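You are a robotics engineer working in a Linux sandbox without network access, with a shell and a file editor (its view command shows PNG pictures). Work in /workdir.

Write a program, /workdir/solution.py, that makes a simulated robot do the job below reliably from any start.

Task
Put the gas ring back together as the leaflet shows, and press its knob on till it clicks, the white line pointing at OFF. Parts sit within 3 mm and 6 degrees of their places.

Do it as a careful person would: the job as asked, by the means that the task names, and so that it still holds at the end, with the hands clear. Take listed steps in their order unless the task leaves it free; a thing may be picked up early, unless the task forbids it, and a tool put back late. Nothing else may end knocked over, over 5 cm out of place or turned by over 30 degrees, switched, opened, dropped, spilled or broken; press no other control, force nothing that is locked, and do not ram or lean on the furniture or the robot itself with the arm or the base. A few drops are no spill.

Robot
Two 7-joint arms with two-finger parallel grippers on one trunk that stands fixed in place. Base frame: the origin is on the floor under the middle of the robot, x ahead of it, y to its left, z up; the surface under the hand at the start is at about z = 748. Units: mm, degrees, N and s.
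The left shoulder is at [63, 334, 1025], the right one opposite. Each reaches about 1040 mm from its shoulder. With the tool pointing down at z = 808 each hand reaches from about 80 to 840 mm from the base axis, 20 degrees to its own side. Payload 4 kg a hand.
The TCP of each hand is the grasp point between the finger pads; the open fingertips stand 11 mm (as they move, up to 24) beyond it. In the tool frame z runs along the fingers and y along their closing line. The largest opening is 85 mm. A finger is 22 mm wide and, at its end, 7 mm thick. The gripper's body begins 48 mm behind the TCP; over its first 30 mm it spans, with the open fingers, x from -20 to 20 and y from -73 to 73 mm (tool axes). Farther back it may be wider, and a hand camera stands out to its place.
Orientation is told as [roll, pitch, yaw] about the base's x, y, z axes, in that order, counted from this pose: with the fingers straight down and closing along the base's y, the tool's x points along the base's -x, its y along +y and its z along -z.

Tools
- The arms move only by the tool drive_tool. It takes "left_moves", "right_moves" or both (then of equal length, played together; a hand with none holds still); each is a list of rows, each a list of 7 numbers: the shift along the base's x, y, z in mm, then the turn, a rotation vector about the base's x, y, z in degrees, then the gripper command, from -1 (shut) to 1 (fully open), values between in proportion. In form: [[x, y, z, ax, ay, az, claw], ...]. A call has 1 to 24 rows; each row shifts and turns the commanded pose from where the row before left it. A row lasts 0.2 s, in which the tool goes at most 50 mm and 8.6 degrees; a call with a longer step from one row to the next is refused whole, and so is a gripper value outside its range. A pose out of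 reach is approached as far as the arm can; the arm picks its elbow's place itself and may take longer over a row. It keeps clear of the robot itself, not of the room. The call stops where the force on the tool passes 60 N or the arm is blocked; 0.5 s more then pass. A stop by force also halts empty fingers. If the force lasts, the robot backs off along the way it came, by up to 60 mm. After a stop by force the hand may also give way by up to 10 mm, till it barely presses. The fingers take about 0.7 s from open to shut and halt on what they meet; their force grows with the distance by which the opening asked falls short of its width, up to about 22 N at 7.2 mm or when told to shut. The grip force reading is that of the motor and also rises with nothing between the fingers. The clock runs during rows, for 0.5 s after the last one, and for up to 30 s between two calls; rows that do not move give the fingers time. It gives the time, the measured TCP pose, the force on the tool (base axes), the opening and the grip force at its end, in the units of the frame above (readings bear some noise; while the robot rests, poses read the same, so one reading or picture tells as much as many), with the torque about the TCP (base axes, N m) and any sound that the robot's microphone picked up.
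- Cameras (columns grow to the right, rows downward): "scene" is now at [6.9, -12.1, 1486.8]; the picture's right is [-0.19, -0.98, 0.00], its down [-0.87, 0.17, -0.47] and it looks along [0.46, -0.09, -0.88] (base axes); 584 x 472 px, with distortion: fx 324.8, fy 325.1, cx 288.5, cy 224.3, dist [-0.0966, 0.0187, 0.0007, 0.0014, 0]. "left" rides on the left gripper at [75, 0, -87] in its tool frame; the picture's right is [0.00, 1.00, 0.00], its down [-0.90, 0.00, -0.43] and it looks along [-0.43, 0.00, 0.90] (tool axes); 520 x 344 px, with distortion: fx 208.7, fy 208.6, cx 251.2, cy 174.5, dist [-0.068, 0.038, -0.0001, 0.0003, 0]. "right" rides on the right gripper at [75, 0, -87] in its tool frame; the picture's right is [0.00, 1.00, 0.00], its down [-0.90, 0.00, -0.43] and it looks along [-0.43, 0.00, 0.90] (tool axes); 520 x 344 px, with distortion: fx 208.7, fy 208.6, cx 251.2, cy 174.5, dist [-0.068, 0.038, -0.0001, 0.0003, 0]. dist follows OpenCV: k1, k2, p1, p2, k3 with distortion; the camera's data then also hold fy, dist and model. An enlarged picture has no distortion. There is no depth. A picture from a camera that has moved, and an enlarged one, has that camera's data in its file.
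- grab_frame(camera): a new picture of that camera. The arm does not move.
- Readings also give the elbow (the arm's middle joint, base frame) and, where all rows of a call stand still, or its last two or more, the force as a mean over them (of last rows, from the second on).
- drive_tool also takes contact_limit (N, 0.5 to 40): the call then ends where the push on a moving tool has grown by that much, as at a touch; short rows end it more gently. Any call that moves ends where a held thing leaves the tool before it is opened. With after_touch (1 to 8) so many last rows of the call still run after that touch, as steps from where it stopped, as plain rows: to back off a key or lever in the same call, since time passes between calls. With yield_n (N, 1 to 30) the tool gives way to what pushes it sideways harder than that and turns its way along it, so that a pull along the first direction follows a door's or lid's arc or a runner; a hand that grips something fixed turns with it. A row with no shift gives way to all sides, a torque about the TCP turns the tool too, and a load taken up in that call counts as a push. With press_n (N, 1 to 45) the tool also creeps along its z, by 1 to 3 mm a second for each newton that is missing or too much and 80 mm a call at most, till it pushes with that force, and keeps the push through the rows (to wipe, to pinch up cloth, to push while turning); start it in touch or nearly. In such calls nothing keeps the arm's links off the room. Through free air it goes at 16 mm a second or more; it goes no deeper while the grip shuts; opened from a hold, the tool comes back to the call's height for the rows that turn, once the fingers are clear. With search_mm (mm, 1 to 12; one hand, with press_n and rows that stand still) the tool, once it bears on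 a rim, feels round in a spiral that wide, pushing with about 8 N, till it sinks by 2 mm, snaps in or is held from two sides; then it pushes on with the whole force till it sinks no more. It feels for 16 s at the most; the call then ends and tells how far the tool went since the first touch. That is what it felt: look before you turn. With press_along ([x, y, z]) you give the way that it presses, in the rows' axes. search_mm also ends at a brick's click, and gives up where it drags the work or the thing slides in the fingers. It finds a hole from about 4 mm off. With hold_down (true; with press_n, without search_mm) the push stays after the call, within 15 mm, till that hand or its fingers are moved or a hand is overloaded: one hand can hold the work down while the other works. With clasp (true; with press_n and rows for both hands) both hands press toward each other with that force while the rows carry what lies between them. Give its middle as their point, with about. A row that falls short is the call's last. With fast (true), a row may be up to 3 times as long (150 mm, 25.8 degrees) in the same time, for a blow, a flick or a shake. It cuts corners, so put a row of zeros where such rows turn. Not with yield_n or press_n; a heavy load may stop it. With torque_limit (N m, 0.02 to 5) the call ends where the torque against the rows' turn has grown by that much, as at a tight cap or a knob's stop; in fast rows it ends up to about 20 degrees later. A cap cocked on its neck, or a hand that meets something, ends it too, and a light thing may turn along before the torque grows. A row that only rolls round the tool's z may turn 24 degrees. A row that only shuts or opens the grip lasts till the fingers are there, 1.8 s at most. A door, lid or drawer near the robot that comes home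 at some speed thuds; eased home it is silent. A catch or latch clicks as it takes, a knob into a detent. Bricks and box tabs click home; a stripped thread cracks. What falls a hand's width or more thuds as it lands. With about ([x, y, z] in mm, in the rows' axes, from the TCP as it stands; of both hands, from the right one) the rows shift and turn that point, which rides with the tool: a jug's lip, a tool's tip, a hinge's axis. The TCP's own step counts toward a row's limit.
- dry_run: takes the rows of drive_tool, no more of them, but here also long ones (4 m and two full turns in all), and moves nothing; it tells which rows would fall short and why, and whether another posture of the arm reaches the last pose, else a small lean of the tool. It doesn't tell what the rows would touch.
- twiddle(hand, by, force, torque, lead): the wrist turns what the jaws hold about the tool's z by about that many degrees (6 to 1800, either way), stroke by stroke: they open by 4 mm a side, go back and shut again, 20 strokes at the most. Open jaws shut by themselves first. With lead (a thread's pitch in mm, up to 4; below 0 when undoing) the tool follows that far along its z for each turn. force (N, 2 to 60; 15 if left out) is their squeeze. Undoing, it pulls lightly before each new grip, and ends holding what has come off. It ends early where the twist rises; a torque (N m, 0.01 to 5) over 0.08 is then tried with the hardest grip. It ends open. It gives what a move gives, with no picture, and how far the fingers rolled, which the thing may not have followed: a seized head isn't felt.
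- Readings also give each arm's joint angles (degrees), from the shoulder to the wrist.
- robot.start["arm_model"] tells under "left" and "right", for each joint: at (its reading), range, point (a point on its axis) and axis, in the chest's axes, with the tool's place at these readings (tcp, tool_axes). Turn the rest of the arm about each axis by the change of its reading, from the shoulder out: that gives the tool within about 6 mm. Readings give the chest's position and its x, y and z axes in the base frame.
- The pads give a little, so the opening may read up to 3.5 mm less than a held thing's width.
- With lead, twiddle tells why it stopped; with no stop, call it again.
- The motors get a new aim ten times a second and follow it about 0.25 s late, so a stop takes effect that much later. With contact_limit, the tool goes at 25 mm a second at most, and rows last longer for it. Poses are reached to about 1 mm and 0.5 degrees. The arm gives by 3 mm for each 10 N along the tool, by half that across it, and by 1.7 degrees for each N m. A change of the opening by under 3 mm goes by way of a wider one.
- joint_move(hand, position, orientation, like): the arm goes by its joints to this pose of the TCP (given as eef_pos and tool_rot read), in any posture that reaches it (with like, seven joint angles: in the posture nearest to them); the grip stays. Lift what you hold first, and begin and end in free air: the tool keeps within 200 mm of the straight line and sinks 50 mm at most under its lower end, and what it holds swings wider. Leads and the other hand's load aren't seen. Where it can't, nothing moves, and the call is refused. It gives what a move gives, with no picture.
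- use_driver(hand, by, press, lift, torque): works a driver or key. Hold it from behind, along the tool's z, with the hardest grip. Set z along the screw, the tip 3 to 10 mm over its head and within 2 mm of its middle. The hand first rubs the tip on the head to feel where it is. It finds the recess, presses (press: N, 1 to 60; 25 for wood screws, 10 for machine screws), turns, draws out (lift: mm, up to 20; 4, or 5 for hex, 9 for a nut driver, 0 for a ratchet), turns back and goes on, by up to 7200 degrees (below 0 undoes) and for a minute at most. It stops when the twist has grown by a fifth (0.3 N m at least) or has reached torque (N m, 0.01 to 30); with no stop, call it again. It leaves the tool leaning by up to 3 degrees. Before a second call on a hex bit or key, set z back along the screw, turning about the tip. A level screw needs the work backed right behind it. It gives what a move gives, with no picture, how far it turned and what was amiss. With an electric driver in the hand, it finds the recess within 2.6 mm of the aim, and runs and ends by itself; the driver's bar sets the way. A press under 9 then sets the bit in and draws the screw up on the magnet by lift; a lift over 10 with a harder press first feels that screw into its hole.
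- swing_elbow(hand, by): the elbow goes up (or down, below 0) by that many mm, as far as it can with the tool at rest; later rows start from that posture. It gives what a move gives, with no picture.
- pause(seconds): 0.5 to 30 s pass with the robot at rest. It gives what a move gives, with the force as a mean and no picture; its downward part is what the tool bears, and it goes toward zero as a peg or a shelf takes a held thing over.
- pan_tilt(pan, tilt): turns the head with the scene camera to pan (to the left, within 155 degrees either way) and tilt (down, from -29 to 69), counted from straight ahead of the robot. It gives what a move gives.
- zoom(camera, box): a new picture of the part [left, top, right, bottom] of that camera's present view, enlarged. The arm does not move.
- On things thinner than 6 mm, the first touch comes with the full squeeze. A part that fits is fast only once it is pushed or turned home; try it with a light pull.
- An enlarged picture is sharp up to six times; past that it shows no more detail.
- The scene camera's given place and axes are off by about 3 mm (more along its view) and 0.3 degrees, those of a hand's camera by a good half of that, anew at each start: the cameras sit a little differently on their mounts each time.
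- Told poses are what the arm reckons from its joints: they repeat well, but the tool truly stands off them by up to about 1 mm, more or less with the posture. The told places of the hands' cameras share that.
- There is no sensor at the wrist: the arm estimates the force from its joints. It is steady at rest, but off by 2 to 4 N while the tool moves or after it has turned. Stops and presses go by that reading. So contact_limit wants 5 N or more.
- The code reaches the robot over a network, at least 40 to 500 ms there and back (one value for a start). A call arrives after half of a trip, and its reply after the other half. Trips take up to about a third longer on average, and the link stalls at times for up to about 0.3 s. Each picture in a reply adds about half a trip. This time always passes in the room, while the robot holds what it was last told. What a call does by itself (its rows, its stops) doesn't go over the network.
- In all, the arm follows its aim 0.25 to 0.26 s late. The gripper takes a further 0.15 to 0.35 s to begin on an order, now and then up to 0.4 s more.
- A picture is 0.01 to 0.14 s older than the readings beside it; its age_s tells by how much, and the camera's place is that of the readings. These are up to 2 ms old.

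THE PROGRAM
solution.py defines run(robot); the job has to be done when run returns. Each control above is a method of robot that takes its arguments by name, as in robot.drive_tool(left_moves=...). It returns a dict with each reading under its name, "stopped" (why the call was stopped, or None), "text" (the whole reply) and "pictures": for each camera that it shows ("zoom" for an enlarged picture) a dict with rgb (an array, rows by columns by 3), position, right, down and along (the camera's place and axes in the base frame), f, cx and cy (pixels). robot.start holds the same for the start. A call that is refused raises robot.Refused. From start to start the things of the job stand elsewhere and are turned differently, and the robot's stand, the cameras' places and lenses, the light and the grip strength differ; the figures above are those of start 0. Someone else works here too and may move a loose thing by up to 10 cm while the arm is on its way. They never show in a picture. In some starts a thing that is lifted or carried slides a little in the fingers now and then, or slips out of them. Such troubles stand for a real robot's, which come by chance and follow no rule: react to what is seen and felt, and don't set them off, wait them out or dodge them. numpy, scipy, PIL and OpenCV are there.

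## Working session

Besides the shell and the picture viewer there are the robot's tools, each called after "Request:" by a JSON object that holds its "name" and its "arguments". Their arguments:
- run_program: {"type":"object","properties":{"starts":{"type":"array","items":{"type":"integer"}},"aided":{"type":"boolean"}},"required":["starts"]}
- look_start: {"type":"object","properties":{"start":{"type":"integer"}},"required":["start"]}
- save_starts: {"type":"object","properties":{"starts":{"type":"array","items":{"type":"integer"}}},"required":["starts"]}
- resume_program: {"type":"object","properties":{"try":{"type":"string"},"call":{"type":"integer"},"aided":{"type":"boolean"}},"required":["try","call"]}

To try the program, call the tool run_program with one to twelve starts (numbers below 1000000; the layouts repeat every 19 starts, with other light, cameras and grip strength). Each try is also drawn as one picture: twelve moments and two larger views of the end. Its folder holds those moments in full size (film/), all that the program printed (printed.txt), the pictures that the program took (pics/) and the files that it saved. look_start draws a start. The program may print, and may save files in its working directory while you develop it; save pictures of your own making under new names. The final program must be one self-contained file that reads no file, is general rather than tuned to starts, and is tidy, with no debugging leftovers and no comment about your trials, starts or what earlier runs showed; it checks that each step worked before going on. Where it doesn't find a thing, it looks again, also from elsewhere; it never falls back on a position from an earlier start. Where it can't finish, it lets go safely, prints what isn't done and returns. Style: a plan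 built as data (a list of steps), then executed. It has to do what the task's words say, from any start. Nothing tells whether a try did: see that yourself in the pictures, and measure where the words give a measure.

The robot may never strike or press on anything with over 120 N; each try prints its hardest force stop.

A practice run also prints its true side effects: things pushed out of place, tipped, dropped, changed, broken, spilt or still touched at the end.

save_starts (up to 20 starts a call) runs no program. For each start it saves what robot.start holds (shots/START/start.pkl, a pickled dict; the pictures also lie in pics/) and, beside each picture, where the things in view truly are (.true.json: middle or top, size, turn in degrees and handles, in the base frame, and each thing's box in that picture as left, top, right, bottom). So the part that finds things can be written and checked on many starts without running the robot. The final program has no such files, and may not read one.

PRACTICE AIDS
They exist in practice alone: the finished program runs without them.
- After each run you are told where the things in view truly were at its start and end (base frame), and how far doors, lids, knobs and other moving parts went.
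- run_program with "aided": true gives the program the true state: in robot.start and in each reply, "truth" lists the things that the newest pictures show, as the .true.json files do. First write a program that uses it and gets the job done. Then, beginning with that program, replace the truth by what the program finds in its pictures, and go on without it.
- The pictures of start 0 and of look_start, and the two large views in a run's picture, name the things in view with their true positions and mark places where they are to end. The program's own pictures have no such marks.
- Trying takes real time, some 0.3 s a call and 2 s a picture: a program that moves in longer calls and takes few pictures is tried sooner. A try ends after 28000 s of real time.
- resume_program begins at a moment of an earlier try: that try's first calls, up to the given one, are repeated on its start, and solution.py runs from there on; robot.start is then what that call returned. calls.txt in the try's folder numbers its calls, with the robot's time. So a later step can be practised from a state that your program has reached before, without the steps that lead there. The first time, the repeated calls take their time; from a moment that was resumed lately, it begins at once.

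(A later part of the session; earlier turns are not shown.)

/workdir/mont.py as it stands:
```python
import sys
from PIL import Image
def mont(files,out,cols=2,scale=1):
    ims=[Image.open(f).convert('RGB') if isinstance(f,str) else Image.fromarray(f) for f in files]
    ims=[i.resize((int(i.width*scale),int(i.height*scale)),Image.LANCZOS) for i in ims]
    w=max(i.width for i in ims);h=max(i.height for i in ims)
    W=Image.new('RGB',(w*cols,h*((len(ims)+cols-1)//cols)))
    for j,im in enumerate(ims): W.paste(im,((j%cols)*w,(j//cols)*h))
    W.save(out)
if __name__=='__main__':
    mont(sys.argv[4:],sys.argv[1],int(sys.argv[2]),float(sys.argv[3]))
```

View /workdir/pics/a.png

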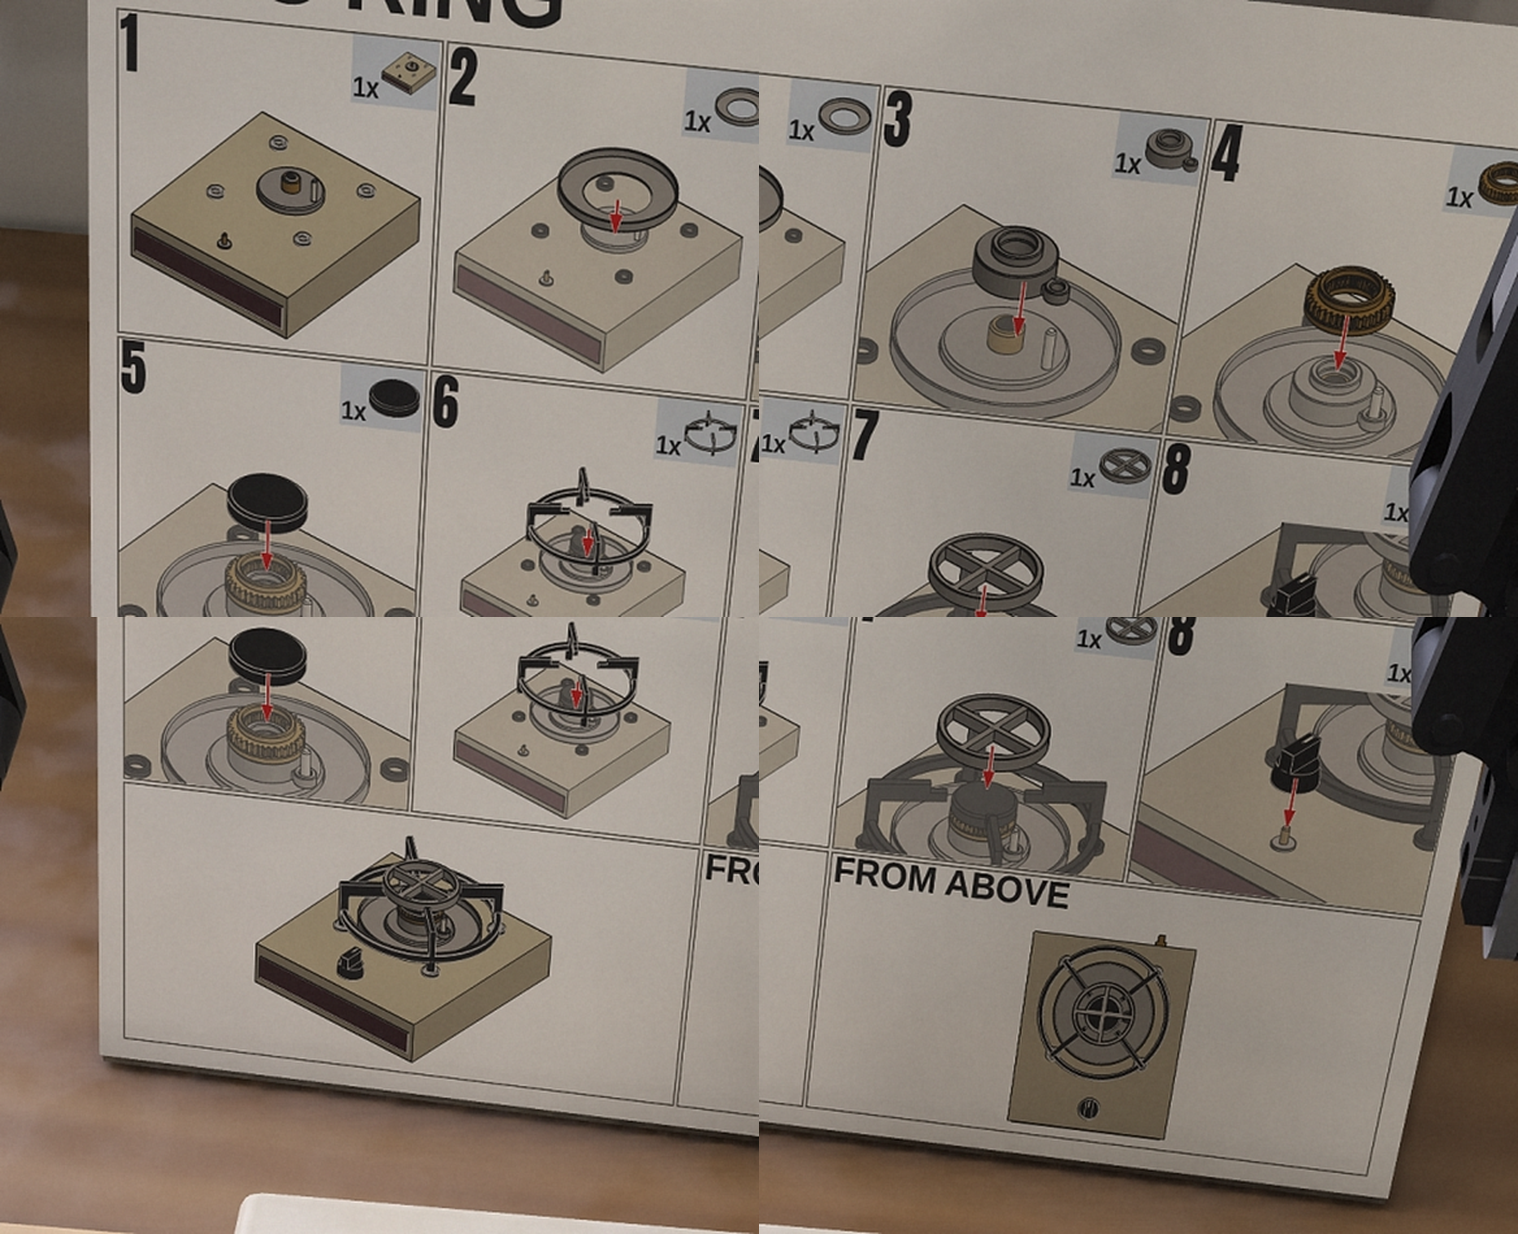

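View /workdir/pics/b.png

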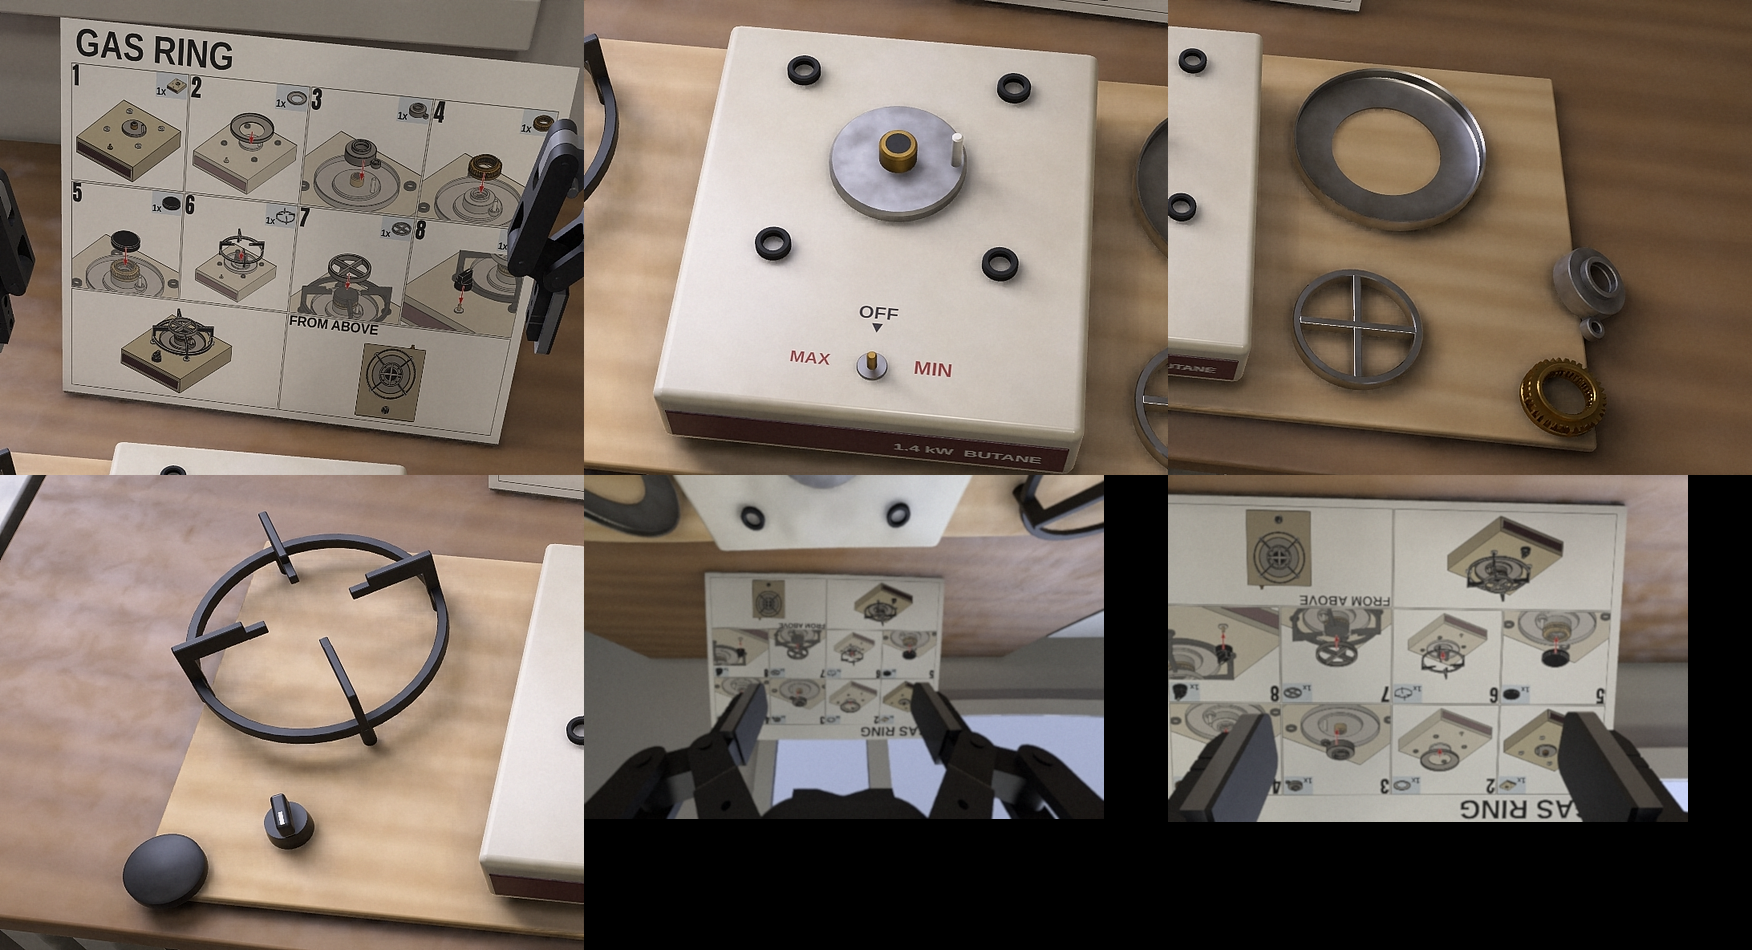

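```bash
cd /workdir; cat > xlib.py <<'E'
import numpy as np, pickle, json
from scipy.spatial.transform import Rotation as Rot
R0=np.diag([-1.,1,-1])
def rz(d): return Rot.from_euler('z',d,degrees=True).as_matrix()
def ry(d): return Rot.from_euler('y',d,degrees=True).as_matrix()
def rx(d): return Rot.from_euler('x',d,degrees=True).as_matrix()
class X:
    def __init__(s,robot):
        s.r=robot; s.st=dict(robot.start); s.g={'left':1,'right':1}; s.log=[]
    def pose(s,h):
        return np.array(s.st[h+'_eef_pos']), Rot.from_euler('xyz',s.st[h+'_tool_rot'],degrees=True).as_matrix()@R0
    def drive(s,h,rows,**k):
        r=s.r.drive_tool(**{h+'_moves':[[float(v) for v in x] for x in rows]},**k); s.st=r
        if r['stopped']: print('STOP',r['stopped'])
        return r
    def move(s,h,p,R,g=None,step=40,turn=0,**k):
        if g is not None: s.g[h]=g
        p0,Ra=s.pose(h)
        if turn:
            n=int(np.ceil(abs(turn)/8))
            while n>0:
                m=min(n,24); s.drive(h,[[0,0,0,0,0,np.sign(turn)*8,s.g[h]]]*m); n-=m
            p0,Ra=s.pose(h)
        d=np.array(p)-p0; w=Rot.from_matrix(R@Ra.T).as_rotvec(degrees=True)
        n=max(1,int(np.ceil(max(np.linalg.norm(d)/step,np.linalg.norm(w)/8))))
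        left=n
        while left>0:
            m=min(left,24); r=s.drive(h,[[*(d/n),*(w/n),s.g[h]]]*m,**k); left-=m
            if r['stopped']: break
        p1,R1=s.pose(h)
        print(h,'t',r['t'],'err',np.round(p1-p,1),np.round(Rot.from_matrix(R1@R.T).as_rotvec(degrees=True),1),'q',r[h+'_joint angles'],'F',r[h+'_wrist_force'],'w',r[h+'_grip_width'])
        return r
    def zoom_at(s,cam,P,rad,tag=''):
        if cam=='scene':
            c=s.r.start['pictures']['scene']; C=c['position']; M=np.array([c['right'],c['down'],c['along']])
        else:
            c=s.r.start['pictures'][cam] if cam in s.r.start['pictures'] else dict(f=208.7,cx=251,cy=174)
            p,R=s.pose(cam); C=p+R@[75,0,-87]; M=np.array([[0,1,0],[-.9027,0,-.4304],[-.4304,0,.9027]])@R.T
        q=M@(np.array(P)-C); u=c['cx']+c['f']*q[0]/q[2]; v=c['cy']+c['f']*q[1]/q[2]; h=c['f']*rad/q[2]
        W,H=(584,472) if cam=='scene' else (520,344)
        box=[int(max(0,u-h)),int(max(0,v-h)),int(min(W,u+h)),int(min(H,v+h))]
        r=s.r.zoom(camera=cam,box=box); z=r['pictures']['zoom']; z['tag']=tag; z['cam']=cam; z['box']=box; z['st']={k:v for k,v in s.st.items() if k not in('pictures','text')}
        s.log.append(z); return z
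    def view(s,h,P,dist,yaw,elev,off=0):
        """camera looks at P from dist, elev = angle from vertical"""
        R=rz(yaw)@ry(-(elev-25.5))@R0
        al=R@[-.4304,0,.9027]; C=np.array(P)-dist*al
        return C-R@[75,0,-87],R
    def save(s,n='log.pkl'): pickle.dump(s.log,open(n,'wb'))
E
cat > solution.py <<'E'
import sys; sys.path.insert(0,'/workdir')
from xlib import *
def run(robot):
    x=X(robot)
    T={t['name']:np.array(t['centre']) for t in robot.start['truth']}
    print(robot.start['truth'][0])
    def tour(h,items):
        for name,P,rad,dist,views in items:
            for yaw,el in views:
                p,R=x.view(h,P,dist,yaw,el)
                x.move(h,p,R); x.zoom_at(h,P,rad,name)
    B=T['gas ring body']
    x.move('left',[400,300,1050],R0)
    tour('right',[('head',T['burner head'],45,200,[(0,10),(0,50),(60,50),(120,50)]),
      ('crown',T['flame crown'],38,200,[(120,50),(60,25),(0,0)]),
      ('trivet',T['coffee pot trivet'],58,220,[(0,0),(60,45),(90,30)]),
      ('dish',T['drip dish'],90,240,[(90,45),(45,25),(0,5)])])
    x.move('right',[400,-450,1050],R0)
    tour('left',[('cap',T['burner cap'],38,200,[(0,5),(0,50),(-40,50)]),
      ('knob',T['gas knob'],28,200,[(-40,50),(0,0),(0,45),(45,50)]),
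      ('support',T['pan support'],120,260,[(45,45),(0,45),(0,0),(-45,25)]),
      ('hub',B+[50,0,25],60,220,[(0,0),(0,50),(60,50)]),
      ('shaft',B+[-110,0,20],25,200,[(60,50),(0,0),(0,50)]),
      ('body',B+[0,0,15],170,330,[(0,5),(0,30),(60,30)]),
      ])
    x.save()
E
```

```text
(no output)
```

Request:
{"name": "run_program", "arguments": {"starts": [1], "aided": true}}

```text
start 1: the program ran to its end; ended at 86 s after 68 calls; force stops 0; side effects: none; picture: runs/004_start1/film.png
truly, at the start (base frame, mm): gas ring body middle [501.0, -101.0, 807.0], turned -91.0 degrees; drip dish middle [571.0, -337.0, 767.0], turned -91.0 degrees; burner head middle [495.0, -473.0, 771.0], turned -85.0 degrees; flame crown middle [342.0, -425.0, 768.0], turned 45.0 degrees; burner cap middle [392.0, 81.0, 765.0], turned 65.0 degrees; pan support middle [555.0, 158.0, 791.0], turned -91.0 degrees; coffee pot trivet middle [401.0, -308.0, 766.0], turned -91.0 degrees; gas knob middle [377.0, 184.0, 774.0], turned 45.0 degrees; beech pastry board middle [499.0, -101.0, 754.0], turned -91.0 degrees
truly, at the end (base frame, mm): gas ring body middle [501.0, -101.0, 807.0], turned -91.0 degrees; drip dish middle [571.0, -337.0, 767.0], turned -91.0 degrees; burner head middle [478.0, -432.0, 771.0], turned -84.0 degrees; flame crown middle [342.0, -425.0, 768.0], turned 45.0 degrees; burner cap middle [392.0, 81.0, 766.0], turned 65.0 degrees; pan support middle [555.0, 158.0, 791.0], turned -91.0 degrees; coffee pot trivet middle [401.0, -308.0, 766.0], turned -91.0 degrees; gas knob middle [377.0, 184.0, 774.0], turned 45.0 degrees; beech pastry board middle [499.0, -101.0, 754.0], turned -91.0 degrees; gas ring leaflet middle [806.0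, -9.0, 881.0], turned -88.0 degrees
45.0] F [1.5, 0.0, 0.7] w 85.2
left t 36.2 err [ 0.1  1.6 -0.1] [-0.1 -0.1 -0.1] q [17.0, 43.0, -18.6, 86.5, 1.8, 69.4, 146.4] F [0.9, 0.0, -1.2] w 85.2
left t 39.2 err [ 0.2 -0.4 -0.3] [0.4 0.1 0.3] q [80.6, 24.4, 29.2, 133.0, 36.9, 14.2, 89.6] F [-0.5, -0.1, -1.1] w 85.2
left t 41.1 err [ 0.1 -0.7  0.5] [-0.2  0.  -0.3] q [58.2, 19.7, 30.3, 142.8, 70.7, -14.4, 115.7] F [0.0, 0.1, 0.3] w 85.2
left t 42.5 err [ 11.2 -75.7  -5.9] [-0.2  0.  -0.1] q [39.9, 16.6, 13.7, 145.2, 59.0, -10.7, 131.9] F [-0.1, 0.7, 0.7] w 85.2
left t 46.5 err [ 0.5 -0.7  0.4] [-0.   0.4  0.2] q [-3.3, 44.7, -33.7, 90.8, 11.9, 74.4, 147.1] F [0.3, 0.7, -1.6] w 85.2
left t 48.9 err [-0.6 -0.1 -1. ] [0.2 0.  0.1] q [40.4, 13.0, 0.1, 142.3, 52.8, 15.9, 89.6] F [1.1, -0.8, -1.8] w 85.2
left t 50.9 err [-0.1 -0.  -0.2] [ 0.3 -0.3  0.1] q [59.2, 24.6, 5.6, 125.4, 36.0, 40.1, 51.0] F [0.2, -1.2, -2.6] w 85.2
left t 53.4 err [-1.1 -0.2  0.1] [-0.3  0.2 -0.3] q [40.4, 30.3, 1.1, 94.1, 22.5, 55.6, 83.0] F [0.5, -3.2, -6.1] w 85.2
left t 56.1 err [0.7 1.5 0.3] [-0.1 -0.3  0.1] q [19.1, 17.8, -12.2, 116.3, 26.4, 31.6, 128.9] F [-0.7, -0.8, -1.7] w 85.2
left t 58.4 err [ 0.1 -0.1  0.6] [-0.3 -0.1 -0.1] q [9.7, 61.8, -20.7, 31.2, 8.7, 112.4, 158.1] F [0.2, 0.6, -1.3] w 85.2
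left t 60.6 err [ 0.6 -0.1 -1.7] [ 0.4 -0.2  0.2] q [-15.0, 44.3, -60.5, 84.6, 39.6, 74.6, 175.4] F [2.5, 1.4, 0.3] w 85.2
left t 64.1 err [-15.9  82.2  -1.5] [ -2.8  -7.  -12.6] q [29.7, 69.2, -13.7, 10.7, 4.2, 116.7, 158.0] F [0.9, -0.6, -0.2] w 85.2
left t 66.6 err [-0.1 -0.8  0.8] [-0.1  0.2 -0.1] q [58.1, 36.6, 5.1, 82.9, 22.3, 48.2, 112.6] F [-0.4, -0.8, -2.9] w 85.2
left t 71.7 err [-1.   2.4 -0.8] [-0.4 -0.  -0.2] q [55.9, 75.6, -44.2, 2.6, 67.1, 112.4, 69.6] F [-1.5, -1.8, -5.6] w 85.2
left t 73.6 err [ 0.9 -1.5  0.7] [ 0.2 -0.5  0.1] q [49.9, 61.4, -51.8, 53.1, 57.2, 102.9, 30.9] F [2.2, -2.0, -3.6] w 85.2
left t 76.4 err [-0.1  0.1 -0.8] [ 0.1  0.2 -0.3] q [23.0, 72.0, -78.3, 44.0, 45.1, 105.0, 110.0] F [0.0, -0.5, -2.5] w 85.2
left t 78.5 err [0.9 0.2 0.8] [ 0.3 -0.5  0.5] q [33.1, 49.5, -66.6, 96.7, 72.0, 79.6, 60.2] F [-0.7, -0.5, -1.2] w 85.2
left t 81.2 err [-24.8   0.1 -19.4] [-0.4 -6.3 -0.1] q [33.6, 63.8, -68.5, 17.1, 49.5, 117.3, 124.8] F [-0.9, -0.1, -1.6] w 85.2
left t 82.9 err [ 0.3 -0.3 -0.4] [ 0.3 -0.  -0.1] q [24.8, 49.0, -69.8, 61.7, 49.7, 94.3, 99.6] F [0.5, 0.3, -1.8] w 85.2
left t 86.0 err [-0.1  0.5  1. ] [ 0.1 -0.   0.2] q [46.4, 59.5, -50.6, 20.5, 48.0, 109.0, 58.2] F [-0.4, -1.8, -4.1] w 85.2
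```

```bash
cd /workdir; ls runs/004_start1; head -16 runs/004_start1/printed.txt; python3 -c "
import pickle
from mont import mont
L=pickle.load(open('runs/004_start1/log.pkl','rb'))
for i,z in enumerate(L): print(i,z['tag'],z['f'],z['box'],z['rgb'].shape)
mont([z['rgb'] for z in L[:13]],'pics/a.png',4,0.95)
mont([z['rgb'] for z in L[13:24]],'pics/b.png',4,0.95)
mont([z['rgb'] for z in L[24:]],'pics/c.png',3,1)
"
```

```text
calls.txt
film
film.png
log.pkl
pics
printed.txt
solution.py
{'name': 'gas ring body', 'centre': [501.0, -101.0, 807.0], 'size': [250.0, 306.0, 95.0], 'yaw': -91.0, 'tilt': 0, 'foot_top_z': [760.0, 855.0]}
left t 3.1 err [-0.1 -0.9  0. ] [-0.1  0.1  0.1] q [-7.6, 5.9, -13.9, 99.8, 1.4, 74.6, 173.4] F [1.3, -0.6, -0.7] w 85.2
right t 4.9 err [-0.4 -0.4  0.4] [ 0.1 -0.1  0.2] q [11.4, 50.8, 51.2, 81.2, -29.8, 78.8, -138.0] F [1.6, 1.6, -0.4] w 85.2
right t 7.1 err [-0.   0.3 -0.1] [ 0.1 -0.  -0.4] q [-1.0, 24.4, 36.5, 133.2, -81.7, 27.2, -72.8] F [0.9, 0.6, -0.4] w 85.2
right t 9.4 err [ 0.   0.3 -0.4] [-0.2  0.  -0.1] q [-20.0, 38.1, 31.1, 103.3, -49.0, 62.1, -42.2] F [1.4, 3.6, -0.3] w 85.2
right t 11.8 err [ 0.6 -0.1  0.6] [-0.1  0.3  0.2] q [-19.4, 52.3, 21.0, 68.4, -25.9, 86.1, -16.4] F [2.7, 7.6, -1.7] w 85.2
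right t 13.5 err [-0.2 -0.1 -0.1] [ 0.1 -0.2 -0.2] q [-18.5, 36.2, 23.2, 105.2, -23.7, 67.0, -5.4] F [3.5, 3.2, 0.7] w 85.2
right t 16.1 err [-0.4 -0.2  0.3] [-0.1 -0.3  0.1] q [16.5, 19.3, 46.2, 130.5, -22.1, 37.7, -74.0] F [2.2, 1.7, -0.5] w 85.2
right t 18.6 err [ 0.5  0.6 -0.2] [ 0.   0.1 -0.3] q [24.4, 48.0, 60.3, 103.5, -27.3, 75.3, -133.2] F [0.1, -1.1, -0.2] w 85.2
right t 20.2 err [0.  0.4 0.2] [ 0.3 -0.1  0.4] q [35.7, 50.1, 59.5, 92.4, -32.3, 86.7, -147.5] F [-0.2, -0.6, -1.2] w 85.2
right t 23.1 err [-0.6 -1.5 -0.1] [0.  0.1 0. ] q [-1.6, 18.3, 28.3, 132.6, -46.1, 40.7, -53.2] F [2.4, 5.3, -0.1] w 85.2
right t 24.8 err [ 0.5  0.3 -0.3] [-0.1 -0.1 -0.1] q [17.2, 20.1, 28.6, 121.1, -20.4, 43.6, -64.9] F [4.6, 3.7, -0.9] w 85.2
right t 26.6 err [0.  0.2 0.6] [-0.   0.5  0.3] q [-7.2, 42.4, 21.6, 81.5, -33.8, 71.2, -50.3] F [1.0, 3.6, -1.8] w 85.2
right t 28.7 err [ 0.4 -1.  -0.2] [-0.5 -0.4 -0.4] q [22.9, 37.5, 42.0, 91.2, -26.6, 61.7, -109.5] F [2.4, 1.7, 1.0] w 85.2
right t 30.9 err [-0.6 -0.1  0.3] [-0.1  0.1  0.1] q [17.3, 58.4, 48.6, 54.5, -32.9, 100.3, -158.8] F [0.0, 0.5, 0.2] w 85.2
right t 33.2 err [ 0.7  0.7 -1. ] [ 0.2 -0.2  0.1] q [34.9, 12.6, 67.4, 99.1, -12.3, 76.3, -145.0] F [1.5, 0.0, 0.7] w 85.2
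0 head 764.2 [204, 127, 298, 221] (347, 520, 3)
1 head 764.2 [204, 127, 298, 221] (347, 520, 3)
2 head 756.2 [204, 127, 298, 222] (347, 520, 3)
3 head 772.4 [204, 127, 297, 220] (347, 520, 3)
4 crown 899.2 [211, 134, 291, 214] (347, 520, 3)
5 crown 910.6 [211, 135, 291, 214] (347, 520, 3)
6 crown 910.6 [210, 134, 290, 213] (347, 520, 3)
7 trivet 651.4 [195, 119, 305, 229] (347, 520, 3)
8 trivet 651.4 [196, 120, 305, 230] (347, 520, 3)
9 trivet 651.4 [196, 119, 307, 229] (347, 520, 3)
10 dish 452.7 [171, 95, 328, 252] (347, 520, 3)
11 dish 452.9 [175, 96, 331, 253] (347, 520, 3)
12 dish 455.7 [173, 97, 329, 253] (347, 520, 3)
13 cap 910.6 [209, 134, 289, 213] (347, 520, 3)
14 cap 910.6 [211, 135, 290, 214] (347, 520, 3)
15 cap 899.2 [212, 133, 291, 213] (347, 520, 3)
16 knob 917.3 [282, 91, 359, 168] (347, 520, 3)
17 knob 1242.9 [222, 145, 281, 203] (347, 520, 3)
18 knob 1242.9 [221, 146, 280, 204] (347, 520, 3)
19 knob 1221.8 [221, 144, 280, 203] (347, 520, 3)
20 support 367.9 [155, 79, 347, 271] (347, 520, 3)
21 support 365.9 [153, 76, 346, 269] (347, 520, 3)
22 support 368.1 [155, 78, 347, 270] (347, 520, 3)
23 support 365.9 [153, 78, 346, 271] (347, 520, 3)
24 hub 623.7 [119, 137, 232, 250] (347, 520, 3)
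25 hub 628.7 [195, 117, 308, 231] (347, 520, 3)
26 hub 627.8 [192, 117, 307, 231] (347, 520, 3)
27 shaft 1386.3 [227, 147, 279, 199] (347, 520, 3)
28 shaft 1360.1 [224, 148, 276, 201] (347, 520, 3)
29 shaft 1386.3 [223, 146, 276, 198] (347, 520, 3)
30 body 308.4 [138, 63, 366, 291] (347, 520, 3)
31 body 326.0 [143, 66, 358, 282] (347, 520, 3)
32 body 327.4 [143, 66, 358, 281] (347, 520, 3)
```

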